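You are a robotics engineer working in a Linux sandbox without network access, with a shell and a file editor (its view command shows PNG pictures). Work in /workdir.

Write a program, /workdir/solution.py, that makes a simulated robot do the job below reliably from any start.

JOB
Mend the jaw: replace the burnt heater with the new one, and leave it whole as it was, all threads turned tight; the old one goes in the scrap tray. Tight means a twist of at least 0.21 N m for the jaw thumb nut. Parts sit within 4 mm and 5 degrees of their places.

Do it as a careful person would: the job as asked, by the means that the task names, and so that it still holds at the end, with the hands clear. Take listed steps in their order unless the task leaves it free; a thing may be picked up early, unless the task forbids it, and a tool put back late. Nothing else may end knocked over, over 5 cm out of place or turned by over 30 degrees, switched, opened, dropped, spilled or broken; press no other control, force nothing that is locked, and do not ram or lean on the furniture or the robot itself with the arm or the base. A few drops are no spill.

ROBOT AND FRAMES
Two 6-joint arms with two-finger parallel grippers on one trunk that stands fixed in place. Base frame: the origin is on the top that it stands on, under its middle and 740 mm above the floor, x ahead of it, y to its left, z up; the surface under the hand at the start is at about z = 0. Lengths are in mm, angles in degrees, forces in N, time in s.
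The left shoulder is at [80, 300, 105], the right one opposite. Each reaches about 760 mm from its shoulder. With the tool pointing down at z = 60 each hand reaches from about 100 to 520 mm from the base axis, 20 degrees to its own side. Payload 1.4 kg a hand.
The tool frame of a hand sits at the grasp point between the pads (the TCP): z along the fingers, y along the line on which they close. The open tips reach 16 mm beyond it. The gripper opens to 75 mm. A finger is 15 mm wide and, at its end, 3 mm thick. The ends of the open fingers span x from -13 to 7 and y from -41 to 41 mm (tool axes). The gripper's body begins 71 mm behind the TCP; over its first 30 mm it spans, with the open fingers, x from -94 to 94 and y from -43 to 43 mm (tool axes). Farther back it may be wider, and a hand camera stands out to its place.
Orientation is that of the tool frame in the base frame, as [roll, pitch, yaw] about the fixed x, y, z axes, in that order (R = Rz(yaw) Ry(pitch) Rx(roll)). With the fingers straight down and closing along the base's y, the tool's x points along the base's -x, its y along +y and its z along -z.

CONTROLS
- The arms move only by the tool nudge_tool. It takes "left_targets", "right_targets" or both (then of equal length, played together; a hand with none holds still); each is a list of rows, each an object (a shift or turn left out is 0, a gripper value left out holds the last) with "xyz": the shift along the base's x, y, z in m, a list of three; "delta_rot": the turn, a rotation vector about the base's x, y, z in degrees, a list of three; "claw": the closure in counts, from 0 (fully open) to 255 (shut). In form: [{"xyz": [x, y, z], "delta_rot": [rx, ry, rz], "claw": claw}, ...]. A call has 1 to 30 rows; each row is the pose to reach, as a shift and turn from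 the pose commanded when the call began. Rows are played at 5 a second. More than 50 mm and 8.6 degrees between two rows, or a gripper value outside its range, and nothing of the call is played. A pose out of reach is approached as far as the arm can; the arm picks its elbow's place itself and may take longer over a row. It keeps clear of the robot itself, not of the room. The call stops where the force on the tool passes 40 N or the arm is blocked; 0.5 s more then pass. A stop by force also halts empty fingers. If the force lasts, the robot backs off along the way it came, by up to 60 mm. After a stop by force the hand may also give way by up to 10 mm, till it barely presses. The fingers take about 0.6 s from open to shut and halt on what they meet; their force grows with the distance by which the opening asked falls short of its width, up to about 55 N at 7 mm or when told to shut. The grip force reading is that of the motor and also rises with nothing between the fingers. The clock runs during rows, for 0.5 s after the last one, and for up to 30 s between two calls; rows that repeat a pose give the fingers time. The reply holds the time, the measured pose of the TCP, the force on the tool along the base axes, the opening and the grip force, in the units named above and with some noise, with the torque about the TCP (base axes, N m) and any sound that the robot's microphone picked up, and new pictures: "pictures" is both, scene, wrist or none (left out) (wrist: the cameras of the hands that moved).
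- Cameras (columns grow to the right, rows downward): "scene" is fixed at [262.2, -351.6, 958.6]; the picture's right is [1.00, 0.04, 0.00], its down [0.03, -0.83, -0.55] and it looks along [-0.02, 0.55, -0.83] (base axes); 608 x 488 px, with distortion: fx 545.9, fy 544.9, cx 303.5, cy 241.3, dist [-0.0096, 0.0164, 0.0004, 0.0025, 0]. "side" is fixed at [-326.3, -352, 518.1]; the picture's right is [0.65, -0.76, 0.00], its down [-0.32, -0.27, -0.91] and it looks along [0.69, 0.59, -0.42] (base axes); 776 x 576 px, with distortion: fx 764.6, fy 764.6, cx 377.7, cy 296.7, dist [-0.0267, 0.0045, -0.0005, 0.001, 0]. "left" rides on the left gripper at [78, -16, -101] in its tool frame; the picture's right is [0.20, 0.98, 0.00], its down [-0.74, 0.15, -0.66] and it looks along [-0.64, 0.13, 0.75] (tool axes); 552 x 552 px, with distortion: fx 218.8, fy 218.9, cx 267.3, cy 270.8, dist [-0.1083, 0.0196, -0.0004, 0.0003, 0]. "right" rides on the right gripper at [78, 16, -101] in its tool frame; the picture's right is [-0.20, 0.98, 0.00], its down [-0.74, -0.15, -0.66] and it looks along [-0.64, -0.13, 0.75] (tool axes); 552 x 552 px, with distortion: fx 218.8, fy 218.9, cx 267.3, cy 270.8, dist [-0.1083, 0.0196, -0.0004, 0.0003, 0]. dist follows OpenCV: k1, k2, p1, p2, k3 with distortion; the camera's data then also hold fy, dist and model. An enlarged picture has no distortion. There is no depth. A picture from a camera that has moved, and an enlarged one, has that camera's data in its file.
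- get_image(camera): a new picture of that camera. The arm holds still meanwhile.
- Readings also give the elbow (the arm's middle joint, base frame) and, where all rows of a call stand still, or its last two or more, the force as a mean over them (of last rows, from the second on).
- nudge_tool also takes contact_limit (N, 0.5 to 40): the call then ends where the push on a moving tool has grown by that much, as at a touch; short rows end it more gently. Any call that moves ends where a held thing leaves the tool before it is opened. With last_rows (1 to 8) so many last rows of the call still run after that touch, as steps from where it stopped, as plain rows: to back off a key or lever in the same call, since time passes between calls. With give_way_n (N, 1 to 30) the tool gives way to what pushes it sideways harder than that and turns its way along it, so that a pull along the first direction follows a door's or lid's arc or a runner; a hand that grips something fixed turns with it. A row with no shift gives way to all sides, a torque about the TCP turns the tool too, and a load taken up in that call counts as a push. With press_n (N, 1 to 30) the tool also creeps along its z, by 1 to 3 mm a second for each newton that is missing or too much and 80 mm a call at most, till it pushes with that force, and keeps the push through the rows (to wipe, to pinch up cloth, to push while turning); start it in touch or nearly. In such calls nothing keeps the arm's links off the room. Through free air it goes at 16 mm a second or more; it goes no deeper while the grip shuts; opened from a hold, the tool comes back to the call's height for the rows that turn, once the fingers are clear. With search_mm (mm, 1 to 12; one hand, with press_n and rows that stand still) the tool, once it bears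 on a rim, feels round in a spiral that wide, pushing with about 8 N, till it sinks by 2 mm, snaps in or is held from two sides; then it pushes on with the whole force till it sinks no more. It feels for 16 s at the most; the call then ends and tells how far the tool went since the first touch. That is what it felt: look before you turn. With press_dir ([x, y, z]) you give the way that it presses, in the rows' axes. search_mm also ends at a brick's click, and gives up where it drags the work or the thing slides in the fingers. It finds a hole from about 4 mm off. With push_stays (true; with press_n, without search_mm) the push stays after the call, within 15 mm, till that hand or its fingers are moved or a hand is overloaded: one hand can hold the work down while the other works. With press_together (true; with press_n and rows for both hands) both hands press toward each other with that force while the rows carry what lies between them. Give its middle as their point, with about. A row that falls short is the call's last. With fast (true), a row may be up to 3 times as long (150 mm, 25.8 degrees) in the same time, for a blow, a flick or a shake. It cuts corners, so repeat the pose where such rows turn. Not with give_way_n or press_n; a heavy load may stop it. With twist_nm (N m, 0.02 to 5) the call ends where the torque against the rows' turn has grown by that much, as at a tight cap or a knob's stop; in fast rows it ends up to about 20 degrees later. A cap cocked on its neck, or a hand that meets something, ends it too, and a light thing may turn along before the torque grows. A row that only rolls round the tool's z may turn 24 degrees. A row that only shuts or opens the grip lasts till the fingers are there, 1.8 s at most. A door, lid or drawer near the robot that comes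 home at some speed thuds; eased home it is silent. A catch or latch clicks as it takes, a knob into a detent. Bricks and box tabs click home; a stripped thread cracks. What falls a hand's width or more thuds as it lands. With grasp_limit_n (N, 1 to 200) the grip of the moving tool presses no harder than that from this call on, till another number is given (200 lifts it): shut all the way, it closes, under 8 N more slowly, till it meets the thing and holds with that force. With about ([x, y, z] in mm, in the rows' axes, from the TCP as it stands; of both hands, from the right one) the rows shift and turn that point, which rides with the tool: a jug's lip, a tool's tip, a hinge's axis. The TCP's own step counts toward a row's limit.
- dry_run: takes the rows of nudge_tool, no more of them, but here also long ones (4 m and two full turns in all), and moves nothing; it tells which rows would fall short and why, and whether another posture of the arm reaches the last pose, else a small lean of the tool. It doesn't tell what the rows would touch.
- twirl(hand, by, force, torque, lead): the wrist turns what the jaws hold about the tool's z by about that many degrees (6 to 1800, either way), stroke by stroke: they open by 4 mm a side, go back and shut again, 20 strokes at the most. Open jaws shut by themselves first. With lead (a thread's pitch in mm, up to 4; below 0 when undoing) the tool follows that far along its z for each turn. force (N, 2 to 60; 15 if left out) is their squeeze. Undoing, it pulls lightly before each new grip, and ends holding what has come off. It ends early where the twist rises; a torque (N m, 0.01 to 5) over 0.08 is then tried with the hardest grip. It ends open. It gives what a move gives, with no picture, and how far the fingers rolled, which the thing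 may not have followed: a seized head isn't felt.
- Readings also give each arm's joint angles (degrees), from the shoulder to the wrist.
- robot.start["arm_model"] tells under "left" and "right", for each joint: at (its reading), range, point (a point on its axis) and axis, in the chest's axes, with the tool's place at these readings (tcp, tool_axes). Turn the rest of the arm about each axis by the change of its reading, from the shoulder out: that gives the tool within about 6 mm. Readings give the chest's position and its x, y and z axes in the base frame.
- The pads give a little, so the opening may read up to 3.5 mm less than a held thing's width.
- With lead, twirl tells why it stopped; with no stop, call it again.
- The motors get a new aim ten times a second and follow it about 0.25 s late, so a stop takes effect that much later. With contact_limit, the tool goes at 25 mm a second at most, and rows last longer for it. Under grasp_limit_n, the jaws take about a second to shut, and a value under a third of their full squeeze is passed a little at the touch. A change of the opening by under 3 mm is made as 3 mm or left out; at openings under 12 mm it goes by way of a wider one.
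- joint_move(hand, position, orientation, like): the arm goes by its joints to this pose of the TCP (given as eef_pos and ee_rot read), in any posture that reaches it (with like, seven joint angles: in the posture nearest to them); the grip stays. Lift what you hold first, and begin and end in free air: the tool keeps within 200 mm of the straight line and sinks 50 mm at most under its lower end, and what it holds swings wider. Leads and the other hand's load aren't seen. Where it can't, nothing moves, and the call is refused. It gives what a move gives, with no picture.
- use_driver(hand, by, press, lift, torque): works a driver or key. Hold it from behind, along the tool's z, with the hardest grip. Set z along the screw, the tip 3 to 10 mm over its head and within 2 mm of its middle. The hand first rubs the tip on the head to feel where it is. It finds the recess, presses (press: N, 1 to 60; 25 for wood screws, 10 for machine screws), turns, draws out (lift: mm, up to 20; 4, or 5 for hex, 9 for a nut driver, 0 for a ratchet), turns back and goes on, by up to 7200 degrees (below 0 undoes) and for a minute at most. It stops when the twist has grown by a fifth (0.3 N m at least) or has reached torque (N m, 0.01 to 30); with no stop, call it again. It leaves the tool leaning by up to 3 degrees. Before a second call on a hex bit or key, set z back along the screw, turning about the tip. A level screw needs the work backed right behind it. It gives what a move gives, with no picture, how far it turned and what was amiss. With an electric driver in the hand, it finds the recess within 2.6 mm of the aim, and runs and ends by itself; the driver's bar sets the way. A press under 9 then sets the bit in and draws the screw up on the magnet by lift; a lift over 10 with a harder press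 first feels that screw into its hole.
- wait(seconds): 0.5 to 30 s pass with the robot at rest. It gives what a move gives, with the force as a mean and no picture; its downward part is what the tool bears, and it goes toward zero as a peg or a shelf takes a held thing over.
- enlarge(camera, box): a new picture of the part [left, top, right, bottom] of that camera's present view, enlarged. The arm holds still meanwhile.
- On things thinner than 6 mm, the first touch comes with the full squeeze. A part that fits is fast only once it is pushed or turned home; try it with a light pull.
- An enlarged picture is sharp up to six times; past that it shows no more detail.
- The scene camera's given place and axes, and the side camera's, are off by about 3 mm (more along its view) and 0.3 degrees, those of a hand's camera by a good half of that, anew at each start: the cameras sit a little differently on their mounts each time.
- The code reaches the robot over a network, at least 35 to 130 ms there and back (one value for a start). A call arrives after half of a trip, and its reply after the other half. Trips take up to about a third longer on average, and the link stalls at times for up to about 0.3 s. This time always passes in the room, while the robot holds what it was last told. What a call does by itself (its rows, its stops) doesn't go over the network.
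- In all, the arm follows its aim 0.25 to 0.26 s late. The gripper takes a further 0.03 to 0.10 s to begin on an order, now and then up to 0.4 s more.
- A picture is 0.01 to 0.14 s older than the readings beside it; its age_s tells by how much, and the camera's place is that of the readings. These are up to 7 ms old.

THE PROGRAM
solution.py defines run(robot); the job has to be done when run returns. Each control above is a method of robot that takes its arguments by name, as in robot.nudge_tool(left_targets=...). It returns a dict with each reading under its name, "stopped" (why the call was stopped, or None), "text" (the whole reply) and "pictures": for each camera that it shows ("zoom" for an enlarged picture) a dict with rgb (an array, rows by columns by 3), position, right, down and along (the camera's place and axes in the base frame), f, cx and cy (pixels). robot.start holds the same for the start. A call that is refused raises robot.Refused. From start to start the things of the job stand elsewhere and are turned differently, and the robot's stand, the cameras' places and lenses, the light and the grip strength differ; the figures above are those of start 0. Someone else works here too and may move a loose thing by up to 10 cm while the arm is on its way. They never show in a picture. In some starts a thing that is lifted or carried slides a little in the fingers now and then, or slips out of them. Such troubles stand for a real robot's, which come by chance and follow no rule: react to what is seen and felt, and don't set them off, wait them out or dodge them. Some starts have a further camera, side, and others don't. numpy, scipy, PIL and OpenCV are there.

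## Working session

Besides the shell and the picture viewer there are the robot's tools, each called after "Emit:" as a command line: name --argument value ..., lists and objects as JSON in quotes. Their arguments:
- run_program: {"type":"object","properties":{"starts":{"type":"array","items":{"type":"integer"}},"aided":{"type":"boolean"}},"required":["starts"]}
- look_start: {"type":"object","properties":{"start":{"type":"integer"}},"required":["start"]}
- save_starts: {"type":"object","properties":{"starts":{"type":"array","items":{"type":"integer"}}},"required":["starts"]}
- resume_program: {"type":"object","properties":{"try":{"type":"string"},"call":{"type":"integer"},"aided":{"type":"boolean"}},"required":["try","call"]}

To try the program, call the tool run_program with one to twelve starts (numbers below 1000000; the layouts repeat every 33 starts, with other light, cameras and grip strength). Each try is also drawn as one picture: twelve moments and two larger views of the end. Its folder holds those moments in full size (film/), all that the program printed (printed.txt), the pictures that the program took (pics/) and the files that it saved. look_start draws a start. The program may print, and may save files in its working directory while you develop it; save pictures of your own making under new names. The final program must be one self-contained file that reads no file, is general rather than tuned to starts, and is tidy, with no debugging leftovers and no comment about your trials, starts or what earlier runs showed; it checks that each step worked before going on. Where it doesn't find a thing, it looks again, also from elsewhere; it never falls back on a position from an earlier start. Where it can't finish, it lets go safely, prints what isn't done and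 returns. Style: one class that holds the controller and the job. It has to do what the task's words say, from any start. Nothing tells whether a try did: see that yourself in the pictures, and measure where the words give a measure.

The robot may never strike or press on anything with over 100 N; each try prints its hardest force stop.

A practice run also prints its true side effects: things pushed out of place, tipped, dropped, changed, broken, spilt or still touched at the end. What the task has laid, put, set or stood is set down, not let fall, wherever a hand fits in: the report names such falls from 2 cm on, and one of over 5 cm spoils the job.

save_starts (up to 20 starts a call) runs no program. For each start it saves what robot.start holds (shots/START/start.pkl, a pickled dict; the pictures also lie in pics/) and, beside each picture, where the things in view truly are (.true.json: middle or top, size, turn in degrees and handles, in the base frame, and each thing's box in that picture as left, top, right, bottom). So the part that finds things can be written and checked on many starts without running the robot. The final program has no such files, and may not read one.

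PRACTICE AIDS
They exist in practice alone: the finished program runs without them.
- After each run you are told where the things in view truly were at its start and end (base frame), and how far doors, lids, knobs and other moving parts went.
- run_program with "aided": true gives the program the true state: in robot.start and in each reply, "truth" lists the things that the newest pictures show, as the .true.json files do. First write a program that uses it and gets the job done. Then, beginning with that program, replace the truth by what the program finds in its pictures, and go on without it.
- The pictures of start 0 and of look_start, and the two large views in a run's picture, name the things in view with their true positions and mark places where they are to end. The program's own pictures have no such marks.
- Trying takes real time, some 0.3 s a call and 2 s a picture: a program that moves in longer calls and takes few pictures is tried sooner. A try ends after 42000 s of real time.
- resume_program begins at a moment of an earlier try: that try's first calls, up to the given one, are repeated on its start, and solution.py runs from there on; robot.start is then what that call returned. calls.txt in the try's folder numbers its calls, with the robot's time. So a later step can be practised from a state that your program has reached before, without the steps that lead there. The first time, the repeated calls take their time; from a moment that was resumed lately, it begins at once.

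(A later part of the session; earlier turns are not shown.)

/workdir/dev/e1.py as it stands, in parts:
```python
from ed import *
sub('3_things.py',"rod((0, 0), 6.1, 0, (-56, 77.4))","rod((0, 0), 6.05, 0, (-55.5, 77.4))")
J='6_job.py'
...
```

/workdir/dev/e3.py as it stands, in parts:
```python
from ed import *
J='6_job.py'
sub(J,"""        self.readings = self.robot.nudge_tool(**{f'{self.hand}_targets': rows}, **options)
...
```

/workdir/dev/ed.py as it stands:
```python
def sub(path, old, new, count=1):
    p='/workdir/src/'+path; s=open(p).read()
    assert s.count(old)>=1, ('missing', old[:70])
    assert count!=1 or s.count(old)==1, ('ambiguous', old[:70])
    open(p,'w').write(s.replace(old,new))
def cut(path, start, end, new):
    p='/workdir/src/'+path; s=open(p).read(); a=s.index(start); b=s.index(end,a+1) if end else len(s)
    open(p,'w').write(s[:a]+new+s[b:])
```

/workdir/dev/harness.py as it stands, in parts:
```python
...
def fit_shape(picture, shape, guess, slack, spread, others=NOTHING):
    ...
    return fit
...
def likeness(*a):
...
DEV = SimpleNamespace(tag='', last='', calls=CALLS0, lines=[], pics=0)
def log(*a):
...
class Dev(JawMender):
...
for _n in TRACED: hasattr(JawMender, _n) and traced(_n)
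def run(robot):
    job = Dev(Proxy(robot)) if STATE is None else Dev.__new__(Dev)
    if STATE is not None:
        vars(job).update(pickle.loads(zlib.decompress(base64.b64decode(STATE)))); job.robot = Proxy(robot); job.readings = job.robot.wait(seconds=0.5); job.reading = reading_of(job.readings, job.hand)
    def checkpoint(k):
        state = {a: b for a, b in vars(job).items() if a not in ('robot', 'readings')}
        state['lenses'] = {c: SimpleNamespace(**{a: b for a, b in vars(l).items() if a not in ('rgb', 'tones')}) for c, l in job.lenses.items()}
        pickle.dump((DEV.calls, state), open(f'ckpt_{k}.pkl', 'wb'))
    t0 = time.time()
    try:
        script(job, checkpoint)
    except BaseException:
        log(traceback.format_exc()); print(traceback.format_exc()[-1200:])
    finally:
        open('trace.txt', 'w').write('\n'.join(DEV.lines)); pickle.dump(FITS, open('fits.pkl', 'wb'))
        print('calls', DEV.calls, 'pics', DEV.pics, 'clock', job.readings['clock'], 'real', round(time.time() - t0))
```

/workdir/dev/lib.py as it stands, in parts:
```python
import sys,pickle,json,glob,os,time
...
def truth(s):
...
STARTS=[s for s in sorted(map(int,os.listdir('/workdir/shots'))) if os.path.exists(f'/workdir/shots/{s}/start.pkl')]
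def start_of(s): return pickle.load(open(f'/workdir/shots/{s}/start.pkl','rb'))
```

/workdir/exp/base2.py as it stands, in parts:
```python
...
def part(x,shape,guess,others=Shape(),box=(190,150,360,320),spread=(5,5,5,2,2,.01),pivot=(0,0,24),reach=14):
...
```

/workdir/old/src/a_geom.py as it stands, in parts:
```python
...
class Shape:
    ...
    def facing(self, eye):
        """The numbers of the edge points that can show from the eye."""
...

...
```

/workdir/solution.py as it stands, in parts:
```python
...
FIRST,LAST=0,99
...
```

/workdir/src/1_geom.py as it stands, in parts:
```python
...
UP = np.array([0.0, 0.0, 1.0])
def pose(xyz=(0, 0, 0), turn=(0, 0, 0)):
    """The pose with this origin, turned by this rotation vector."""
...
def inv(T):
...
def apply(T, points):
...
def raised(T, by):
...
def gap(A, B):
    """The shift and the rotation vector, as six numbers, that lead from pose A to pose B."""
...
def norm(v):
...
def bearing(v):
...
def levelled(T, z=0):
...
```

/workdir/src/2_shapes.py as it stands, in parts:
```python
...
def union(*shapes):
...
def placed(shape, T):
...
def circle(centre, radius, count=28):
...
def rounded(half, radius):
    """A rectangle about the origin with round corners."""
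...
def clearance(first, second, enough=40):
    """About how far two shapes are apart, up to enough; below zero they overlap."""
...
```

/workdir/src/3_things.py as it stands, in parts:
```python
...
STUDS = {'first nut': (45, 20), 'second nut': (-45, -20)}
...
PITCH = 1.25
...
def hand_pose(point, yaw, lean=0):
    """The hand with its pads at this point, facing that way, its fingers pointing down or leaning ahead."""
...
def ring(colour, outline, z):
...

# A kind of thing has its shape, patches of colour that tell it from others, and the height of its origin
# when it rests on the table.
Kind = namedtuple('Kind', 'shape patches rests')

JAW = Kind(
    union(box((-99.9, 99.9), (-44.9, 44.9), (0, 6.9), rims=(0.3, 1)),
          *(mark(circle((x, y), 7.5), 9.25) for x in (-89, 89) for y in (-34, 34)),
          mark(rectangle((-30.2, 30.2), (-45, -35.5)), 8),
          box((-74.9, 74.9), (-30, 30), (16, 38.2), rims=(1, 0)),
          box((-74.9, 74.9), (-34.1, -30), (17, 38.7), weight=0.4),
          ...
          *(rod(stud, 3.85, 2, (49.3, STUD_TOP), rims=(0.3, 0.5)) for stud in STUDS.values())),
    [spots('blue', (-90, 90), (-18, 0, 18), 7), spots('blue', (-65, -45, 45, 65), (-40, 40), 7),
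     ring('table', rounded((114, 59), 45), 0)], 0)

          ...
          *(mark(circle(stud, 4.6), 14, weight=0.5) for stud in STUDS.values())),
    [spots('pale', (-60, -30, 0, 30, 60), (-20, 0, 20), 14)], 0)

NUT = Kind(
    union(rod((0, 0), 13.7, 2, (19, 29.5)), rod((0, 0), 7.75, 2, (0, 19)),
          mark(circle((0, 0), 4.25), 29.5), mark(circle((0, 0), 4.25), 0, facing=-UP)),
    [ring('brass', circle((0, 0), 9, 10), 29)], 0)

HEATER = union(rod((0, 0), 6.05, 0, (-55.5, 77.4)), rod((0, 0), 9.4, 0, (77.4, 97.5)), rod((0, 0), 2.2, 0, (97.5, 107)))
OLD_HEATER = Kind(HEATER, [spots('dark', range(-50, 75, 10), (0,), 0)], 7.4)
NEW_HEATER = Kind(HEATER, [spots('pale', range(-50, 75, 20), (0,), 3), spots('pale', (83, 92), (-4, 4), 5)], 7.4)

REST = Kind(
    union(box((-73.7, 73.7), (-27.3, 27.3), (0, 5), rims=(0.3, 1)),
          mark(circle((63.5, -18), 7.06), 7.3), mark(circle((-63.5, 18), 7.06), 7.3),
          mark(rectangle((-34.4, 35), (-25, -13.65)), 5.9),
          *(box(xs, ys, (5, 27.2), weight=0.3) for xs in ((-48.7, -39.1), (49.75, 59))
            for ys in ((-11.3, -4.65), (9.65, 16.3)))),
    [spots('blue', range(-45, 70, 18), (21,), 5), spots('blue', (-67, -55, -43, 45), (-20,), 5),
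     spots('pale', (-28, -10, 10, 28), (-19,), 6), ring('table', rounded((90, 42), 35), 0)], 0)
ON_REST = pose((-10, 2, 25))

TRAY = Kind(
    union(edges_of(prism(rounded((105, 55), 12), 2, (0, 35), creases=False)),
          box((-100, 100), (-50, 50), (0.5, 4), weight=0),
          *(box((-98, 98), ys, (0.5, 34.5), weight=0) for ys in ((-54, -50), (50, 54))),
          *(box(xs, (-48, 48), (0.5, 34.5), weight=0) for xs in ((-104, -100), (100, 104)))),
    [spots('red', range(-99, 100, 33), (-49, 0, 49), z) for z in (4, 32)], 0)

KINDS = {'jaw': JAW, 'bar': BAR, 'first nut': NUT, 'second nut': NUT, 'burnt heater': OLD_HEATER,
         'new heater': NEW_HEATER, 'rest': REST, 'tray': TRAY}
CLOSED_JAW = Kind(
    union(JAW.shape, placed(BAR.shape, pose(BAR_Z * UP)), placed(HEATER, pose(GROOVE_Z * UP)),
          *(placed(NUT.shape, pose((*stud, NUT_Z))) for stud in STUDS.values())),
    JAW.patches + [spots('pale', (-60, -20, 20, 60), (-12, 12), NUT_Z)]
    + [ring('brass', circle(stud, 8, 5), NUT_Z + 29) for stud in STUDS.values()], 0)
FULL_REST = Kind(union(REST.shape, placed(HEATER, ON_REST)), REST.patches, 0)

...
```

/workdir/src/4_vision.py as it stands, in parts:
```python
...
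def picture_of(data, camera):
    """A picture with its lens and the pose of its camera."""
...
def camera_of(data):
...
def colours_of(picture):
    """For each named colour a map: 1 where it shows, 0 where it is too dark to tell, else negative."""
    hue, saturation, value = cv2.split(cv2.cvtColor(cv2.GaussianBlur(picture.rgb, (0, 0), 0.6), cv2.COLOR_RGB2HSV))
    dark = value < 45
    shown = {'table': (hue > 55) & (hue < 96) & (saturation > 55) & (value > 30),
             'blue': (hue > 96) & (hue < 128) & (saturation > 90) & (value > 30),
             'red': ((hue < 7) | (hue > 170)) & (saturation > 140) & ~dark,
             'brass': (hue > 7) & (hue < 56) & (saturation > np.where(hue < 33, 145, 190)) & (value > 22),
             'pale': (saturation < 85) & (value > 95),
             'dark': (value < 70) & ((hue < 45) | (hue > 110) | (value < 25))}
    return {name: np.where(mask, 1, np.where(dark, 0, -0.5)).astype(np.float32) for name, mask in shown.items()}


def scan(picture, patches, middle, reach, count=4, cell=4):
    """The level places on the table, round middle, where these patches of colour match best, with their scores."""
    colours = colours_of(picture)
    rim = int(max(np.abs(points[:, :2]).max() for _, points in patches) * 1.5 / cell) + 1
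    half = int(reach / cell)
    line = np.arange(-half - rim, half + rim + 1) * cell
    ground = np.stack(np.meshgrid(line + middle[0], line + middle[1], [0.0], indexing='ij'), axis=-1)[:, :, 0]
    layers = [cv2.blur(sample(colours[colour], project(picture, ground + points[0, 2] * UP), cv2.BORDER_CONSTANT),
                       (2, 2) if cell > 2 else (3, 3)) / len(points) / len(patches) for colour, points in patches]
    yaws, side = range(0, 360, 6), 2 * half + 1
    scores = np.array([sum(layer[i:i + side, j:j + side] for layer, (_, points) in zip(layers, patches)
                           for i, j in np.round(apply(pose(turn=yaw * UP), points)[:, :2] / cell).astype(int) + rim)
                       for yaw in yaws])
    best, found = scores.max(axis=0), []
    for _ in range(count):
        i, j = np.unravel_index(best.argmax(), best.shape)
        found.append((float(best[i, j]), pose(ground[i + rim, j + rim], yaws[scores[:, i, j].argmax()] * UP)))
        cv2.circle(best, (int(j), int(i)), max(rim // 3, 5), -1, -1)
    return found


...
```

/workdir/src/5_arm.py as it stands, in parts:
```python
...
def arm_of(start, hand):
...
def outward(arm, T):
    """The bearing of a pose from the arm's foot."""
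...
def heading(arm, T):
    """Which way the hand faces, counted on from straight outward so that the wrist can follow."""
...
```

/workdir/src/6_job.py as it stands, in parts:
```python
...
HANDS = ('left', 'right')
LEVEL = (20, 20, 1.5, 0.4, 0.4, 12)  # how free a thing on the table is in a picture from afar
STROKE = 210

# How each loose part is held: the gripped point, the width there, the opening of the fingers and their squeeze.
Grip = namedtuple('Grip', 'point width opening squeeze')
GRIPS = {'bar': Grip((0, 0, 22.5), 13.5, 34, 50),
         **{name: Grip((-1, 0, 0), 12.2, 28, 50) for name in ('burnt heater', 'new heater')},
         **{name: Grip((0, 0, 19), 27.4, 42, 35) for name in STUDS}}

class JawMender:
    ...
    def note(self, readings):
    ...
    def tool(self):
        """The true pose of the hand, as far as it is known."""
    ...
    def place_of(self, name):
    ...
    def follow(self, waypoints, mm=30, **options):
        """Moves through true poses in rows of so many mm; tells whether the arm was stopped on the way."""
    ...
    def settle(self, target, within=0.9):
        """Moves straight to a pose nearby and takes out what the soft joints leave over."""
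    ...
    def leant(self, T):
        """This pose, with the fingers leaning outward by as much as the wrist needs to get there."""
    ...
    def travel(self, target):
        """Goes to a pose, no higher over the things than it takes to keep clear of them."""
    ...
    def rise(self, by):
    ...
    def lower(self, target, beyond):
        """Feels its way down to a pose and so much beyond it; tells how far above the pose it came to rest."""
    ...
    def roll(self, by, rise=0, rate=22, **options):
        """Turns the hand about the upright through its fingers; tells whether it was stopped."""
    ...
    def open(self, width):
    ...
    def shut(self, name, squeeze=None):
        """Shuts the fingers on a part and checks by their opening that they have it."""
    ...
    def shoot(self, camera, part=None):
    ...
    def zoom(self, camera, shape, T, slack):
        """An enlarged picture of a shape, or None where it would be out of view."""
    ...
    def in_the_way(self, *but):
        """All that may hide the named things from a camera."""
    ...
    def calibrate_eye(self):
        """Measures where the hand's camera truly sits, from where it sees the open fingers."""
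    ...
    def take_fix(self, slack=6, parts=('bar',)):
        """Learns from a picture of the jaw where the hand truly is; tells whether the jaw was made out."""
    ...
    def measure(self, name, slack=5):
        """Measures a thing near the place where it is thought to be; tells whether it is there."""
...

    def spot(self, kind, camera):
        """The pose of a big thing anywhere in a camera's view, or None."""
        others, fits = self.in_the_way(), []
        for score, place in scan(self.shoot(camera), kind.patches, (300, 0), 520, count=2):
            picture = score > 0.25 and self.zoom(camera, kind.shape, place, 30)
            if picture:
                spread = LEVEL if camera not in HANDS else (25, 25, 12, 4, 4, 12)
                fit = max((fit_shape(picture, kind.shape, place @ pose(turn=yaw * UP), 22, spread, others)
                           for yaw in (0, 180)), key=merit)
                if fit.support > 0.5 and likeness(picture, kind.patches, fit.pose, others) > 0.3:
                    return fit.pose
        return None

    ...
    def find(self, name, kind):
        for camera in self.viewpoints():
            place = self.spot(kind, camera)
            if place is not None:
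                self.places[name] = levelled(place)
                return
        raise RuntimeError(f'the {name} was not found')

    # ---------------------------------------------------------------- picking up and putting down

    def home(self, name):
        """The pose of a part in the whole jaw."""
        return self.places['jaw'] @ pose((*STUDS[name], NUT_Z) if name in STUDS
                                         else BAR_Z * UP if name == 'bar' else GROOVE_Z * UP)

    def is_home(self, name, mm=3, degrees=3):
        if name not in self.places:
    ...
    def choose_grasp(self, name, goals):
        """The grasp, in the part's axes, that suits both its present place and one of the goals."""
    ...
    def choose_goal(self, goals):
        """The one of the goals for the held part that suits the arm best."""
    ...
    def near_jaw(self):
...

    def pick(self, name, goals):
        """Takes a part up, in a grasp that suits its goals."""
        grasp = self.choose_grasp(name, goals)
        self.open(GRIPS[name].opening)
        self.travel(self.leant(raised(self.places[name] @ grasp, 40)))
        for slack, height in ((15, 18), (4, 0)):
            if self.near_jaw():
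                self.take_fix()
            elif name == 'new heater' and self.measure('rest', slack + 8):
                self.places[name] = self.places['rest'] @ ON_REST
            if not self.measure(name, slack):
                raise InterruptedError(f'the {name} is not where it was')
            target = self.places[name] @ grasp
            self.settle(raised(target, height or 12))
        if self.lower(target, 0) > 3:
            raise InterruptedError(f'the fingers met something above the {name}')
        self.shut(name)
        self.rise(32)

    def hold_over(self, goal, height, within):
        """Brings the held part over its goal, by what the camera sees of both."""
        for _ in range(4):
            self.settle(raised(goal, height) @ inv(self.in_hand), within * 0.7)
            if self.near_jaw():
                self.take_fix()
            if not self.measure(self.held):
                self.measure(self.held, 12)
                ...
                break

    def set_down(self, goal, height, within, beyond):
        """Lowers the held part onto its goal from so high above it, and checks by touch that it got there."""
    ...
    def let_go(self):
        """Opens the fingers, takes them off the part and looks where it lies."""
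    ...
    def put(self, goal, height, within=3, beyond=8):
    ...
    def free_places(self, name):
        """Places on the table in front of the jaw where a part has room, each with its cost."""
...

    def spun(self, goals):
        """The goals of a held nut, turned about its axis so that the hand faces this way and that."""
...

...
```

```bash
cd /workdir/dev && cat > e4.py <<'E'
from ed import *
J='6_job.py'
sub(J,"**{name: Grip((0, 0, 19), 27.4, 42, 35) for name in STUDS}}","**{name: Grip((0, 0, 19), 27.4, 42, 55) for name in STUDS}}")
sub(J,"STROKE = 210\n","STROKE = 210  # how far the wrist turns a nut in one grip\nLOOSE = 7  # how high over its seat a nut stands on the tip of its stud\nTIGHT = 0.3  # the twist in N m that counts as tight, with room for the wrist's own friction\n")
cut(J,"    def spot(","    # ---------------------------------------------------------------- picking",'''    def spot(self, kind, camera, middle, reach):
        """The pose of a thing on the table round middle, in a camera's view, or None."""
        others, small = self.in_the_way(), kind is NUT
        patches = kind.patches + [ring('ground', kind.border, 0)] * (kind.border is not None)
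        for score, place in scan(self.shoot(camera), patches, middle, reach, 2 if small else 4):
            place = raised(place, kind.ways[0][2, 3])
            free = clearance(placed(kind.shape, place), others) > -4
            picture = score > 0.25 and free and self.zoom(camera, kind.shape, place, 30)
            if picture:
                spread = LEVEL if camera not in HANDS else (25, 25, 8, 3, 3, 12)
                fit = max((fit_shape(picture, kind.shape, levelled(place) @ way, 22, spread, others)
                           for way in kind.ways), key=merit)
                if fit.support > 0.5 and likeness(picture, kind.patches, fit.pose, others) > 0.3:
                    return fit.pose
        return None

    def find(self, name, kind, middle, reach, lookouts):
        """Looks for a thing with the fixed cameras and from one look-out after another; tells whether it was seen."""
        self.places.pop(name, None)
        fixed = [camera for camera in self.lenses if camera not in HANDS]
        for lookout in lookouts:
            if lookout is not None:
                self.travel(self.leant(lookout))
            for camera in fixed if lookout is None else [self.hand, *fixed]:
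                place = self.spot(kind, camera, middle, reach)
                if place is not None:
                    self.places[name] = place
                    return True
        return False

    def lookouts(self, spots):
        """Poses for the hand's camera over these places, given in the jaw's axes, each with a turn of the hand."""
        points = [(apply(self.places['jaw'], (x, y, 150)), yaw) for x, y, yaw in spots]
        return [hand_pose(point, bearing(point - self.arm.points[0]) + yaw) for point, yaw in points]

    def find_big(self, name, kind):
        spots = ((0, 0), (-120, 25), (120, -25), (-220, 60), (220, -60), (0, 90), (0, -90))
        if not self.find(name, kind, (300, 0), 520, [None, *self.lookouts((x, -90, yaw) for x, yaw in spots)]):
            raise RuntimeError(f'the {name} was not found')
        self.places[name] = levelled(self.places[name])

    def seek(self, name):
        """Finds a loose part again, beginning where it was last known to be."""
        if self.measure(name, 12):
            return
        last = self.places[name][:3, 3]
        x, y, _ = apply(inv(self.places['jaw']), last)
        spots = [(x + dx, np.clip(y + dy, -150, -20), yaw)
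                 for dx, dy, yaw in ((0, -20, 0), (0, -20, 70), (0, -20, -70), (-110, -60, 30), (110, -60, -30))]
        if not self.find(name, KINDS[name], last, 260, self.lookouts(spots)):
            raise RuntimeError(f'the {name} is lost')

''')
cut(J,"    def pick(","    def hold_over",'''    def pick(self, name, goals):
        """Takes a part up, in a grasp that suits its goals."""
        if self.held == name:
            return
        grasp = self.choose_grasp(name, goals)
        self.open(GRIPS[name].opening)
        self.travel(self.leant(raised(self.places[name] @ grasp, 40)))
        on_rest = norm(gap(self.places[name], self.places['rest'] @ ON_REST)[:3]) < 8
        for slack, height in ((15, 18), (4, 12)):
            if self.near_jaw():
                self.take_fix()
            elif on_rest and self.measure('rest', slack + 8):
                self.places[name] = self.places['rest'] @ ON_REST
            if not self.measure(name, slack):
                raise InterruptedError(f'the {name} is not where it was')
            target = self.places[name] @ grasp
            self.settle(raised(target, height), within=1.2)
        if self.lower(target, 0) > 3:
            raise InterruptedError(f'the fingers met something above the {name}')
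        self.shut(name)
        self.rise(32)

''')
cut(J,"    def spun(",None,'''    def facing(self, goal, yaw):
        """The goal of a held nut, turned about its axis so that the hand faces so far from straight outward."""
        now = heading(self.arm, self.tool()) - bearing(self.place_of(self.held)[:, 0])
        return pose(goal[:3, 3], (outward(self.arm, goal) + yaw - now) * UP)

    # ---------------------------------------------------------------- the threads

    def nut_height(self, name):
        return (self.place_of(name) - self.home(name))[2, 3]

    def on_stud(self, name):
        return (name != self.held and norm((self.places[name] - self.home(name))[:2, 3]) < 3
                and -3 < self.nut_height(name) < LOOSE + 4)

    def over_nut(self, name, yaw):
        """The hand's pose on a nut that is on its stud, facing so far from straight outward."""
        home = self.home(name)
        return hand_pose(apply(home, GRIPS[name].point) + self.nut_height(name) * UP, outward(self.arm, home) + yaw)

    def fix_if_doubtful(self):
        terms = self.terms()[:3, :-6]
        if np.trace(terms @ self.doubt[:-6, :-6] @ terms.T) > 0.6 ** 2:
            self.take_fix()

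    def straddle(self, name, yaw):
        """Puts the open fingers round a nut on its stud; tells how high over its seat the nut stands."""
        self.open(GRIPS[name].opening)
        if norm(gap(self.tool(), self.over_nut(name, yaw))[:3]) > 8:
            self.travel(self.leant(raised(self.over_nut(name, yaw), 32)))
            self.take_fix(10)
            self.settle(raised(self.over_nut(name, yaw), 20), within=1.5)
        else:
            self.fix_if_doubtful()
            self.roll(heading(self.arm, self.over_nut(name, yaw)) - heading(self.arm, self.tool()))
        self.settle(self.over_nut(name, yaw), within=1.8)
        self.fix_if_doubtful()
        if not self.measure(name) or not self.on_stud(name):
            raise InterruptedError(f'the {name} is not on its stud')
        return self.nut_height(name)

    def unscrew(self, name):
        """Turns a nut until a light pull lifts it off its stud; ends holding it."""
        for _ in range(25):
            height = self.straddle(name, -STROKE / 2)
            self.shut(name, None if height > 1 else 200)
            self.roll(STROKE, rise=PITCH * STROKE / 360)
            if height > LOOSE - 1:
                before = self.tool()
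                self.follow([raised(before, 9)], mm=1.5, contact_limit=9)
                if self.measure(name, 8) and self.nut_height(name) > height + 5:
                    self.rise(12)
                    return
                self.follow([before])
        raise RuntimeError(f'the {name} does not come off')

    def tighten(self, name):
        """Turns a nut that is nearly down until the pads slip on it; tells whether that took a twist to spare."""
        self.shut(name)
        self.roll(30 - STROKE, rise=-0.7, rate=9, twist_nm=0.2)
        twists = []
        while len(twists) < 6 and max(twists, default=0) < 0.55:
            self.roll(-4)
            twists.append(self.readings[f'{self.hand}_torque'][2])
        print(f'{name}: twist {np.mean(twists[-4:]):.2f} N m')
        return np.mean(twists[-4:]) > TIGHT

    # ---------------------------------------------------------------- the steps

    def use(self, hand):
        self.hand, self.arm = hand, arm_of(self.robot.start, hand)
        self.note(self.robot.wait(seconds=0.5))

    def survey(self):
        """Finds the jaw, takes the arm nearest to it, and finds the new heater and the tray."""
        for hand in HANDS:
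            self.use(hand)
            start = self.tool()
            around = [hand_pose(start[:3, 3] + 110 * UP, yaw, 20) for yaw in (0, -50, 50)]
            found = self.find('jaw', CLOSED_JAW, (300, 0), 520, [None, *around])
            if norm(gap(self.tool(), start)) > 5:
                self.travel(start)
            if found:
                break
        else:
            raise RuntimeError('the jaw was not found')
        self.places['jaw'] = jaw = levelled(self.places['jaw'])
        self.places.update({name: self.home(name) for name in ('bar', 'burnt heater', *STUDS)})
        self.use(min(HANDS, key=lambda hand: norm(arm_of(self.robot.start, hand).points[0] - jaw[:3, 3])))
        calibrated = self.calibrate_eye()
        for lookout in self.lookouts(((0, -15, 0), (-40, -50, 30), (40, -50, -30))):
            self.travel(self.leant(raised(lookout, -20)))
            calibrated = calibrated or self.calibrate_eye()
            if calibrated and self.take_fix(30, parts=('bar', 'burnt heater', *STUDS)):
                break
        else:
            raise RuntimeError('the jaw cannot be made out from the hand')
        self.find_big('rest', FULL_REST)
        self.places['new heater'] = self.places['rest'] @ ON_REST
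        self.find_big('tray', TRAY)

    def take_off(self, name):
        """Takes a nut or the bar off the jaw and sets it down in front of it."""
        if name in STUDS and self.on_stud(name):
            self.unscrew(name)
        elif name != self.held and self.places[name][2, 3] < 35:
            return
        self.pick(name, self.free_places(name))
        goals = self.free_places(name)
        if name in STUDS:
            goals = [(cost + abs(yaw) / 60, self.facing(goal, yaw)) for cost, goal in goals for yaw in range(-90, 91, 30)]
        self.put(self.choose_goal(goals), 8)

    def in_tray(self):
        return [(0, self.places['tray'] @ pose(turn=yaw * UP) @ pose((-25, 0, 11.5))) for yaw in (0, 180)]

    def is_scrapped(self, name):
        ends = apply(inv(self.places['tray']) @ self.place_of(name), [(-55, 0, 0), (105, 0, 0)])
        return name != self.held and (np.abs(ends) < (103, 53, 28)).all()

    def scrap(self, name):
        if self.is_scrapped(name):
            return
        self.pick(name, self.in_tray())
        self.travel(self.leant(raised(self.choose_goal(self.in_tray()), 55) @ inv(self.in_hand)))
        if not self.measure('tray', 25):
            self.find_big('tray', TRAY)
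        self.put(self.choose_goal(self.in_tray()), 35)
        if not self.is_scrapped(name):
            raise InterruptedError(f'the {name} does not lie in the tray')

    def lay_in(self, name):
        """Lays the heater in the groove a little short of its end, and slides it home."""
        home = self.home(name)
        self.pick(name, [(0, home)])
        self.set_down(home @ pose((4.5, 0, 0)), 12, 1.2, 5)
        self.follow([pose(home[:3, 0] * -6.5) @ self.tool()], mm=1.5, contact_limit=7)
        self.in_hand = inv(self.tool()) @ home
        self.let_go()
        if not self.is_home(name):
            raise InterruptedError(f'the {name} does not lie in its groove')

    def close(self, name):
        """Lowers the bar over its studs onto the heater."""
        self.pick(name, [(0, self.home(name))])
        self.put(self.home(name), 27, 1.2, 4)
        if not self.is_home(name, mm=2.5):
            raise InterruptedError(f'the {name} does not sit on the jaw')

    def screw_on(self, name):
        """Starts a nut on its stud under a light push, runs it down with a light grip and tightens it."""
        if not self.on_stud(name):
            self.pick(name, [])
            self.set_down(self.facing(raised(self.home(name), LOOSE), STROKE / 2), 7, 1.2, 4)
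            self.roll(-STROKE, rise=-3)
        heights = []
        for _ in range(25):
            heights.append(self.straddle(name, STROKE / 2))
            if heights[-1] < 1:
                if self.tighten(name):
                    return
            elif len(heights) > 3 and heights[-1] > heights[-4] - 0.8:
                self.unscrew(name)
                raise InterruptedError(f'the {name} does not run down its thread')
            else:
                self.shut(name, 20)
                self.roll(-STROKE, rise=-1.5)
        raise RuntimeError(f'the {name} does not get tight')

    def persist(self, step, name):
        """Does a step with a part. After a mishap it gets clear, finds the part again and begins anew."""
        for _ in range(6):
            try:
                return step(name)
            except InterruptedError as mishap:
                print(mishap)
                if not self.held:
                    self.open(GRIPS[name].opening)
                    self.rise(25)
                    self.seek(name)
        raise RuntimeError(f'too many mishaps with the {name}')

    def withdraw(self):
        self.open(GRIPS['first nut'].opening)
        self.rise(45)
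        self.travel(self.leant(self.lookouts([(0, -60, 0)])[0]))
        self.take_fix(parts=())
        for name in ('bar', *STUDS):
            if not self.measure(name) or not self.is_home(name):
                raise RuntimeError(f'the {name} is not in its place')

    def steps(self):
        return [('survey',), ('take_off', 'first nut'), ('take_off', 'second nut'), ('take_off', 'bar'),
                ('scrap', 'burnt heater'), ('lay_in', 'new heater'), ('close', 'bar'), ('screw_on', 'first nut'),
                ('screw_on', 'second nut'), ('withdraw',)]
''')
T='3_things.py'
sub(T,"""# A kind of thing has its shape, patches of colour that tell it from others, and the height of its origin
# when it rests on the table.
Kind = namedtuple('Kind', 'shape patches rests')
""","""# A kind of thing has its shape, patches of colour that tell it from others, a border round it where the ground
# shows, and the ways in which it may lie on the table.
Kind = namedtuple('Kind', 'shape patches border ways', defaults=(None, (pose(), pose(turn=180 * UP))))
""")
sub(T,"""(-40, 40), 7),
     ring('table', rounded((114, 59), 45), 0)], 0)""","""(-40, 40), 7)],
    rounded((114, 59), 45))""")
sub(T,"(-20, 0, 20), 14)], 0)","(-20, 0, 20), 14)], rounded((84, 44), 25))")
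sub(T,"""circle((0, 0), 9, 10), 29)], 0)""","""circle((0, 0), 9, 10), 29)], circle((0, 0), 30, 12),
    [pose(), pose(29.5 * UP, (180, 0, 0)),
     *(pose(turn=yaw * UP) @ pose((-17, 0, 7.4), (0, 72.6, 0)) for yaw in range(0, 360, 30))])""")
sub(T,"OLD_HEATER = Kind(HEATER, [spots('dark', range(-50, 75, 10), (0,), 0)], 7.4)","""LYING = rounded((100, 20), 15) + (25, 0), [pose((x, 0, 7.4), yaw * UP) for x, yaw in ((0, 0), (22, 180))]
OLD_HEATER = Kind(HEATER, [spots('dark', range(-50, 75, 10), (0,), 0)], *LYING)""")
sub(T,"(-4, 4), 5)], 7.4)","(-4, 4), 5)], *LYING)")
sub(T,"(-19,), 6), ring('table', rounded((90, 42), 35), 0)], 0)","(-19,), 6)], rounded((90, 42), 35))")
sub(T,"for z in (4, 32)], 0)","for z in (4, 32)])")
sub(T,"for stud in STUDS.values()], 0)","for stud in STUDS.values()], JAW.border)")
sub(T,"FULL_REST = Kind(union(REST.shape, placed(HEATER, ON_REST)), REST.patches, 0)","FULL_REST = REST._replace(shape=union(REST.shape, placed(HEATER, ON_REST)))")
sub(T,"ON_REST = pose((-10, 2, 25))","ON_REST = pose((-8.7, 1.5, 25))")
V='4_vision.py'
sub(V,"'table': (hue > 55) & (hue < 96) & (saturation > 55) & (value > 30),","'ground': (hue > 55) & (hue < 96) & (saturation > 55) & (value > 30),")
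sub(V,"def scan(picture, patches, middle, reach, count=4, cell=4):","def scan(picture, patches, middle, reach, cell, count=3):")
E
python3 e4.py; cat > s_all.py <<'E'
def script(job, checkpoint):
    for k, (name, *args) in enumerate(job.steps()):
        if FIRST <= k <= LAST:
            log('==', k, name, *args)
            job.persist(getattr(job, name), *args) if args else getattr(job, name)()
            checkpoint(k + 1); log('done', name, *args, DEV.calls)
    print('all done')
E
sed -i 's/^def run(robot):/_print = print\ndef print(*a):\n    log("PRINT", *a); _print(*a)\ndef run(robot):/' harness.py
sed -i "s/'spot calibrate_eye choose_grasp choose_goal travel pick put hold_over lower straddle unscrew find seek screw_on tighten stand_up'/'spot calibrate_eye choose_grasp choose_goal travel pick set_down let_go hold_over lower straddle unscrew find seek tighten stand_up'/" ../mk
cd ..; grep -n "J\b\|where" dev/harness.py | head; ./mk all
```

```text
28:    def J(s, T):
31:    def where(s):
32:        U = s.J(s.tool()); r = s.readings; h = s.hand
33:        return f"#{DEV.calls} t{r['clock']} J{U[:3,3]} z{U[:2,2]*57.3} yaw {bearing(U[:,1])-90:.1f} F{r[h+'_force']} Tz {r[h+'_torque'][2]} w{s.opening()} g{r[h+'_grasp_force']}"
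38:            log('   ', len(steps), 'rows', steps[-1], '' if claw is None else f'claw {claw}', o or '', '->', s.where(), *[n[:200] for n in note])
44:        log('  measure', name, ok, DEV.last, 'J', gap(np.eye(4), s.J(s.place_of(name))), f'in hand {s.in_hand[:3,3]}' if s.held == name else ''); return ok
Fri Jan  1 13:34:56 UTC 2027
```

Emit:
run_program --starts '[0,2,3]'

```text
start 0: the program ran to its end; ended at 8 s after 11 calls; force stops 0; side effects: none; picture: runs/019_start0/film.png
truly, at the start (base frame, mm): new heater middle [172.0, 45.0, 26.0], turned -45.0 degrees; clamp bar middle [357.0, 209.0, 65.0], turned -135.0 degrees; jaw thumb nut middle [375.0, 255.0, 79.0], turned -135.0 degrees; jaw thumb nut middle [339.0, 163.0, 79.0], turned -135.0 degrees; burnt heater middle [339.0, 190.0, 50.0], turned -34.0 degrees; scrap tray top [541.0, 407.0, 4.0], turned -133.0 degrees; scrap tray middle [541.0, 407.0, 18.0], turned -133.0 degrees; leaflet middle [502.0, -30.0, 133.0], turned -119.0 degrees
truly, at the end (base frame, mm): new heater middle [172.0, 45.0, 26.0], turned -45.0 degrees; clamp bar middle [357.0, 209.0, 65.0], turned -135.0 degrees; jaw thumb nut middle [375.0, 255.0, 79.0], turned -135.0 degrees; jaw thumb nut middle [339.0, 163.0, 79.0], turned -135.0 degrees; burnt heater middle [339.0, 190.0, 50.0], turned -34.0 degrees; scrap tray top [541.0, 407.0, 4.0], turned -133.0 degrees; leaflet middle [502.0, -30.0, 133.0], turned -119.0 degrees; scrap tray middle [541.0, 407.0, 18.0], turned -133.0 degrees
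4, in script
    job.persist(getattr(job, name), *args) if args else getattr(job, name)()
                                                        ~~~~~~~~~~~~~~~~~~^^
  File "solution.py", line 1085, in survey
    self.find_big('tray', TRAY)
    ~~~~~~~~~~~~~^^^^^^^^^^^^^^
  File "solution.py", line 845, in find_big
    if not self.find(name, kind, (300, 0), 520, [None, *self.lookouts((x, -90, yaw) for x, yaw in spots)]):
           ~~~~~~~~~^^^^^^^^^^^^^^^^^^^^^^^^^^^^^^^^^^^^^^^^^^^^^^^^^^^^^^^^^^^^^^^^^^^^^^^^^^^^^^^^^^^^^^
  File "solution.py", line 1234, in method
    out = getattr(JawMender, name)(s, *a, **k)
  File "solution.py", line 832, in find
    place = self.spot(kind, camera, middle, reach)
  File "solution.py", line 1234, in method
    out = getattr(JawMender, name)(s, *a, **k)
  File "solution.py", line 811, in spot
    patches = kind.patches + [ring('ground', kind.border, 0)] * (kind.border is not None)
                              ~~~~^^^^^^^^^^^^^^^^^^^^^^^^^^
  File "solution.py", line 241, in ring
    return colour, np.c_[outline, np.full(len(outline), z)]
                                          ~~~^^^^^^^^^
TypeError: object of type 'NoneType' has no len()

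calls 11 pics 6 clock 7.0 real 13

start 2: the program ran to its end; ended at 8 s after 11 calls; force stops 0; side effects: none; picture: runs/019_start2/film.png
truly, at the start (base frame, mm): new heater middle [520.0, -323.0, 26.0], turned 45.0 degrees; clamp bar middle [357.0, -138.0, 65.0], turned -45.0 degrees; jaw thumb nut middle [311.0, -120.0, 79.0], turned -45.0 degrees; jaw thumb nut middle [403.0, -156.0, 79.0], turned -45.0 degrees; burnt heater middle [375.0, -156.0, 50.0], turned 56.0 degrees; scrap tray top [159.0, 46.0, 4.0], turned -43.0 degrees; leaflet middle [534.0, -19.0, 133.0], turned -54.0 degrees; scrap tray middle [159.0, 46.0, 18.0], turned -43.0 degrees
truly, at the end (base frame, mm): new heater middle [520.0, -323.0, 26.0], turned 45.0 degrees; clamp bar middle [357.0, -138.0, 65.0], turned -45.0 degrees; jaw thumb nut middle [311.0, -120.0, 79.0], turned -45.0 degrees; jaw thumb nut middle [403.0, -156.0, 79.0], turned -45.0 degrees; burnt heater middle [375.0, -156.0, 50.0], turned 56.0 degrees; scrap tray top [159.0, 46.0, 4.0], turned -43.0 degrees; leaflet middle [534.0, -19.0, 133.0], turned -54.0 degrees; scrap tray middle [159.0, 46.0, 18.0], turned -43.0 degrees
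4, in script
    job.persist(getattr(job, name), *args) if args else getattr(job, name)()
                                                        ~~~~~~~~~~~~~~~~~~^^
  File "solution.py", line 1085, in survey
    self.find_big('tray', TRAY)
    ~~~~~~~~~~~~~^^^^^^^^^^^^^^
  File "solution.py", line 845, in find_big
    if not self.find(name, kind, (300, 0), 520, [None, *self.lookouts((x, -90, yaw) for x, yaw in spots)]):
           ~~~~~~~~~^^^^^^^^^^^^^^^^^^^^^^^^^^^^^^^^^^^^^^^^^^^^^^^^^^^^^^^^^^^^^^^^^^^^^^^^^^^^^^^^^^^^^^
  File "solution.py", line 1234, in method
    out = getattr(JawMender, name)(s, *a, **k)
  File "solution.py", line 832, in find
    place = self.spot(kind, camera, middle, reach)
  File "solution.py", line 1234, in method
    out = getattr(JawMender, name)(s, *a, **k)
  File "solution.py", line 811, in spot
    patches = kind.patches + [ring('ground', kind.border, 0)] * (kind.border is not None)
                              ~~~~^^^^^^^^^^^^^^^^^^^^^^^^^^
  File "solution.py", line 241, in ring
    return colour, np.c_[outline, np.full(len(outline), z)]
                                          ~~~^^^^^^^^^
TypeError: object of type 'NoneType' has no len()

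calls 11 pics 6 clock 7.5 real 14

start 3: the program ran to its end; ended at 9 s after 12 calls; force stops 0; side effects: none; picture: runs/019_start3/film.png
truly, at the start (base frame, mm): new heater middle [520.0, -323.0, 26.0], turned 45.0 degrees; clamp bar middle [357.0, -138.0, 65.0], turned -45.0 degrees; jaw thumb nut middle [311.0, -120.0, 79.0], turned -45.0 degrees; jaw thumb nut middle [403.0, -156.0, 79.0], turned -45.0 degrees; burnt heater middle [375.0, -156.0, 50.0], turned 56.0 degrees; scrap tray top [159.0, 46.0, 4.0], turned -43.0 degrees; leaflet middle [564.0, -47.0, 133.0], turned -44.0 degrees; scrap tray middle [159.0, 46.0, 18.0], turned -43.0 degrees
truly, at the end (base frame, mm): new heater middle [520.0, -323.0, 26.0], turned 45.0 degrees; clamp bar middle [357.0, -138.0, 65.0], turned -45.0 degrees; jaw thumb nut middle [311.0, -120.0, 79.0], turned -45.0 degrees; jaw thumb nut middle [403.0, -156.0, 79.0], turned -45.0 degrees; burnt heater middle [375.0, -156.0, 50.0], turned 56.0 degrees; scrap tray top [159.0, 46.0, 4.0], turned -43.0 degrees; leaflet middle [564.0, -47.0, 133.0], turned -44.0 degrees; scrap tray middle [159.0, 46.0, 18.0], turned -43.0 degrees
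4, in script
    job.persist(getattr(job, name), *args) if args else getattr(job, name)()
                                                        ~~~~~~~~~~~~~~~~~~^^
  File "solution.py", line 1085, in survey
    self.find_big('tray', TRAY)
    ~~~~~~~~~~~~~^^^^^^^^^^^^^^
  File "solution.py", line 845, in find_big
    if not self.find(name, kind, (300, 0), 520, [None, *self.lookouts((x, -90, yaw) for x, yaw in spots)]):
           ~~~~~~~~~^^^^^^^^^^^^^^^^^^^^^^^^^^^^^^^^^^^^^^^^^^^^^^^^^^^^^^^^^^^^^^^^^^^^^^^^^^^^^^^^^^^^^^
  File "solution.py", line 1234, in method
    out = getattr(JawMender, name)(s, *a, **k)
  File "solution.py", line 832, in find
    place = self.spot(kind, camera, middle, reach)
  File "solution.py", line 1234, in method
    out = getattr(JawMender, name)(s, *a, **k)
  File "solution.py", line 811, in spot
    patches = kind.patches + [ring('ground', kind.border, 0)] * (kind.border is not None)
                              ~~~~^^^^^^^^^^^^^^^^^^^^^^^^^^
  File "solution.py", line 241, in ring
    return colour, np.c_[outline, np.full(len(outline), z)]
                                          ~~~^^^^^^^^^
TypeError: object of type 'NoneType' has no len()

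calls 12 pics 6 clock 8.1 real 14
```

```bash
cd /workdir && ls runs | tail -4
```

```text
018_start1
019_start0
019_start2
019_start3
```

```bash
cd /workdir/dev && cat > e5.py <<'E'
from ed import *
J='6_job.py'
sub(J,"patches = kind.patches + [ring('ground', kind.border, 0)] * (kind.border is not None)","patches = [*kind.patches, ring('ground', kind.border, 0)]")
T='3_things.py'
sub(T,"defaults=(None, (pose(), pose(turn=180 * UP))))","defaults=[(pose(), pose(turn=180 * UP))])")
sub(T,"for z in (4, 32)])","for z in (4, 32)], rounded((135, 85), 40))")
E
python3 e5.py; cat > t_scan3.py <<'E'
from lib import *
for s in STARTS[::2]:
    st=start_of(s); T=truth(s); out=[]
    for cam in ('scene','side'):
        if cam not in st['pictures']: continue
        d=st['pictures'][cam]; p=picture_of(d,camera_of(d))
        for name,kind in (('scrap tray',TRAY),):
            c=scan(p,[*kind.patches, ring('ground', kind.border, 0)],(300,0),520,4)
            c0=scan(p,kind.patches,(300,0),520,4)
            out.append((cam,[(round(sc,2),round(norm((pl-T[name])[:2,3]))) for sc,pl in c[:2]],[(round(sc,2),round(norm((pl-T[name])[:2,3]))) for sc,pl in c0[:1]]))
    print(s,out)
E
python3 t_scan3.py; cd ..; ./mk all
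```

```text
0 [('scene', [(0.66, 11), (0.47, 78)], [(0.6, 9)]), ('side', [(0.71, 3), (0.62, 82)], [(0.72, 3)])]
2 [('scene', [(0.95, 8), (0.54, 71)], [(0.94, 8)]), ('side', [(0.9, 32), (0.67, 36)], [(0.94, 7)])]
4 [('scene', [(0.76, 5), (0.48, 64)], [(0.93, 8)]), ('side', [(0.53, 6), (0.48, 69)], [(0.67, 29)])]
6 [('scene', [(0.48, 16), (0.36, 75)], [(0.6, 31)]), ('side', [(0.52, 7), (0.43, 69)], [(0.64, 13)])]
8 [('scene', [(0.18, 75), (0.16, 813)], [(0.11, 85)]), ('side', [(0.85, 6), (0.53, 74)], [(0.89, 6)])]
10 [('scene', [(0.91, 16), (0.57, 54)], [(0.9, 4)]), ('side', [(0.79, 2), (0.54, 70)], [(0.81, 2)])]
12 [('scene', [(0.73, 23), (0.47, 70)], [(0.71, 10)]), ('side', [(0.97, 4), (0.52, 72)], [(0.95, 4)])]
14 [('scene', [(0.91, 4), (0.49, 70)], [(0.92, 2)]), ('side', [(0.68, 4), (0.5, 65)], [(0.73, 24)])]
17 [('scene', [(0.89, 33), (0.59, 35)], [(0.96, 5)]), ('side', [(0.67, 11), (0.49, 70)], [(0.66, 9)])]
19 [('scene', [(0.96, 2), (0.57, 68)], [(0.97, 2)]), ('side', [(0.87, 4), (0.51, 66)], [(0.84, 4)])]
21 [('scene', [(0.71, 6), (0.5, 70)], [(0.69, 6)]), ('side', [(0.9, 4), (0.54, 67)], [(0.94, 2)])]
23 [('scene', [(0.61, 16), (0.38, 97)], [(0.49, 11)]), ('side', [(0.59, 24), (0.31, 77)], [(0.72, 26)])]
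25 [('scene', [(0.78, 11), (0.49, 64)], [(0.86, 8)]), ('side', [(0.94, 2), (0.52, 67)], [(0.94, 2)])]
27 [('scene', [(0.78, 23), (0.45, 52)], [(0.94, 11)]), ('side', [(0.6, 14), (0.49, 66)], [(0.59, 49)])]
29 [('scene', [(0.98, 6), (0.58, 65)], [(0.97, 6)]), ('side', [(0.89, 21), (0.59, 51)], [(0.92, 9)])]
31 [('scene', [(0.62, 26), (0.25, 46)], [(0.74, 22)]), ('side', [(0.6, 14), (0.53, 81)], [(0.6, 11)])]
33 [('scene', [(0.72, 40), (0.55, 32)], [(0.79, 17)]), ('side', [(0.47, 51), (0.4, 17)], [(0.48, 20)])]
35 [('scene', [(0.88, 27), (0.59, 43)], [(0.95, 13)]), ('side', [(0.93, 4), (0.5, 70)], [(0.93, 2)])]
66 [('scene', [(0.72, 25), (0.53, 45)], [(0.77, 11)]), ('side', [(0.74, 8), (0.54, 65)], [(0.76, 10)])]
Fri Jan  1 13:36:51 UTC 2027
```

```bash
cd /workdir/dev && cat > e6.py <<'E'
from ed import *
J='6_job.py'
sub(J,"""        patches = [*kind.patches, ring('ground', kind.border, 0)]
        for score, place in scan(self.shoot(camera), patches, middle, reach, 2 if small else 4):""","""        for score, place in scan(self.shoot(camera), kind.patches + kind.border, middle, reach, 2 if small else 4):""")
T='3_things.py'
sub(T,"rounded((135, 85), 40))","[])")
sub(T,"    rounded((114, 59), 45))","    ground(rounded((114, 59), 45)))")
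sub(T,"rounded((84, 44), 25))","ground(rounded((84, 44), 25)))")
sub(T,"circle((0, 0), 30, 12),","ground(circle((0, 0), 30, 12)),")
sub(T,"LYING = rounded((100, 20), 15) + (25, 0),","LYING = ground(rounded((100, 20), 15) + (25, 0)),")
sub(T,"rounded((90, 42), 35))","ground(rounded((90, 42), 35)))")
sub(T,"# A kind of thing has","def ground(outline):\n    return [ring('table', outline, 0)]\n\n\n# A kind of thing has")
sub(T,"a border round it where the ground\n# shows","a border round it where the table\n# shows")
sub('4_vision.py',"'ground':","'table':")
E
python3 e6.py; cd ..; ./mk all; python3 -c "import solution"
```

```text
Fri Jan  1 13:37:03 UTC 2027
```

Emit:
run_program --starts '[0,2,6]'

```text
start 0: the program ran to its end; ended at 696 s after 569 calls; force stops 0; side effects: none; picture: runs/020_start0/film.png
truly, at the start (base frame, mm): new heater middle [172.0, 45.0, 26.0], turned -45.0 degrees; clamp bar middle [357.0, 209.0, 65.0], turned -135.0 degrees; jaw thumb nut middle [375.0, 255.0, 79.0], turned -135.0 degrees; jaw thumb nut middle [339.0, 163.0, 79.0], turned -135.0 degrees; burnt heater middle [339.0, 190.0, 50.0], turned -34.0 degrees; scrap tray top [541.0, 407.0, 4.0], turned -133.0 degrees; scrap tray middle [541.0, 407.0, 18.0], turned -133.0 degrees; leaflet middle [502.0, -30.0, 133.0], turned -119.0 degrees
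truly, at the end (base frame, mm): new heater middle [339.0, 191.0, 50.0], turned -45.0 degrees; clamp bar middle [357.0, 209.0, 65.0], turned -135.0 degrees; jaw thumb nut middle [375.0, 255.0, 79.0], turned -60.0 degrees; jaw thumb nut middle [339.0, 163.0, 79.0], turned -5.0 degrees; burnt heater middle [550.0, 399.0, 12.0], turned 139.0 degrees; scrap tray top [541.0, 407.0, 4.0], turned -133.0 degrees; scrap tray middle [541.0, 407.0, 18.0], turned -133.0 degrees; leaflet middle [502.0, -30.0, 133.0], turned -119.0 degrees
the burnt heater is not where it was put
first nut: twist 0.02 N m
first nut: twist 0.47 N m
second nut: twist 0.36 N m
all done
calls 569 pics 119 clock 695.8 real 920

start 2: the program ran to its end; ended at 782 s after 622 calls; force stops 0; side effects: none; picture: runs/020_start2/film.png
truly, at the start (base frame, mm): new heater middle [520.0, -323.0, 26.0], turned 45.0 degrees; clamp bar middle [357.0, -138.0, 65.0], turned -45.0 degrees; jaw thumb nut middle [311.0, -120.0, 79.0], turned -45.0 degrees; jaw thumb nut middle [403.0, -156.0, 79.0], turned -45.0 degrees; burnt heater middle [375.0, -156.0, 50.0], turned 56.0 degrees; scrap tray top [159.0, 46.0, 4.0], turned -43.0 degrees; leaflet middle [534.0, -19.0, 133.0], turned -54.0 degrees; scrap tray middle [159.0, 46.0, 18.0], turned -43.0 degrees
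truly, at the end (base frame, mm): new heater middle [377.0, -158.0, 50.0], turned 45.0 degrees; clamp bar middle [357.0, -138.0, 65.0], turned -45.0 degrees; jaw thumb nut middle [311.0, -120.0, 79.0], turned 164.0 degrees; jaw thumb nut middle [403.0, -156.0, 79.0], turned 88.0 degrees; burnt heater middle [156.0, 45.0, 12.0], turned 51.0 degrees; scrap tray top [159.0, 46.0, 4.0], turned -43.0 degrees; leaflet middle [534.0, -19.0, 133.0], turned -54.0 degrees; scrap tray middle [159.0, 46.0, 18.0], turned -43.0 degrees
first nut: twist 0.04 N m
first nut: twist 0.03 N m
first nut: twist 0.42 N m
second nut: twist 0.04 N m
second nut: twist 0.04 N m
second nut: twist 0.43 N m
all done
calls 622 pics 122 clock 781.7 real 1046

start 6: the program ran to its end; ended at 167 s after 148 calls; force stops 0; side effects: jaw nut is still touched; picture: runs/020_start6/film.png
truly, at the start (base frame, mm): new heater middle [101.0, -25.0, 26.0], turned -45.0 degrees; clamp bar middle [286.0, 138.0, 65.0], turned -135.0 degrees; jaw thumb nut middle [304.0, 184.0, 79.0], turned -135.0 degrees; jaw thumb nut middle [269.0, 92.0, 79.0], turned -135.0 degrees; burnt heater middle [268.0, 120.0, 50.0], turned -34.0 degrees; scrap tray top [470.0, 336.0, 4.0], turned -133.0 degrees; scrap tray middle [470.0, 336.0, 18.0], turned -133.0 degrees; leaflet middle [461.0, -65.0, 133.0], turned -135.0 degrees
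truly, at the end (base frame, mm): new heater middle [101.0, -25.0, 26.0], turned -45.0 degrees; clamp bar middle [286.0, 138.0, 65.0], turned -135.0 degrees; jaw thumb nut middle [304.0, 184.0, 79.0], turned -135.0 degrees; jaw thumb nut middle [119.0, 127.0, 15.0], turned -115.0 degrees; burnt heater middle [268.0, 120.0, 50.0], turned -34.0 degrees; scrap tray top [470.0, 336.0, 4.0], turned -133.0 degrees; scrap tray middle [470.0, 336.0, 18.0], turned -133.0 degrees; leaflet middle [461.0, -65.0, 133.0], turned -135.0 degrees
le "solution.py", line 1035, in unscrew
    self.roll(STROKE, rise=PITCH * STROKE / 360)
    ~~~~~~~~~^^^^^^^^^^^^^^^^^^^^^^^^^^^^^^^^^^^
  File "solution.py", line 717, in roll
    return self.send([np.r_[gap(origin, self.aim(stepped(start, step))[0])[:3], axis * step[5]] for step in steps],
           ~~~~~~~~~^^^^^^^^^^^^^^^^^^^^^^^^^^^^^^^^^^^^^^^^^^^^^^^^^^^^^^^^^^^^^^^^^^^^^^^^^^^^^^^^^^^^^^^^^^^^^^^
                     **options)
                     ^^^^^^^^^^
  File "solution.py", line 1224, in send
    try: return super().send(steps, claw, **o)
                ~~~~~~~~~~~~^^^^^^^^^^^^^^^^^^
  File "solution.py", line 656, in send
    self.note(self.robot.nudge_tool(**{f'{self.hand}_targets': rows}, **options))
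              ~~~~~~~~~~~~~~~~~~~~~^^^^^^^^^^^^^^^^^^^^^^^^^^^^^^^^^^^^^^^^^^^^^
  File "solution.py", line 1213, in call
    r = getattr(s._r, name)(**k); DEV.calls += 1; DEV.pics += name in ('enlarge', 'get_image')
           ~~~~~~~~~~~~^^
Refused: row 1 steps farther than a row can; nothing moved

calls 147 pics 45 clock 166.7 real 232
```

```bash
cd /workdir && ls runs | tail -4
```

```text
019_start3
020_start0
020_start2
020_start6
```

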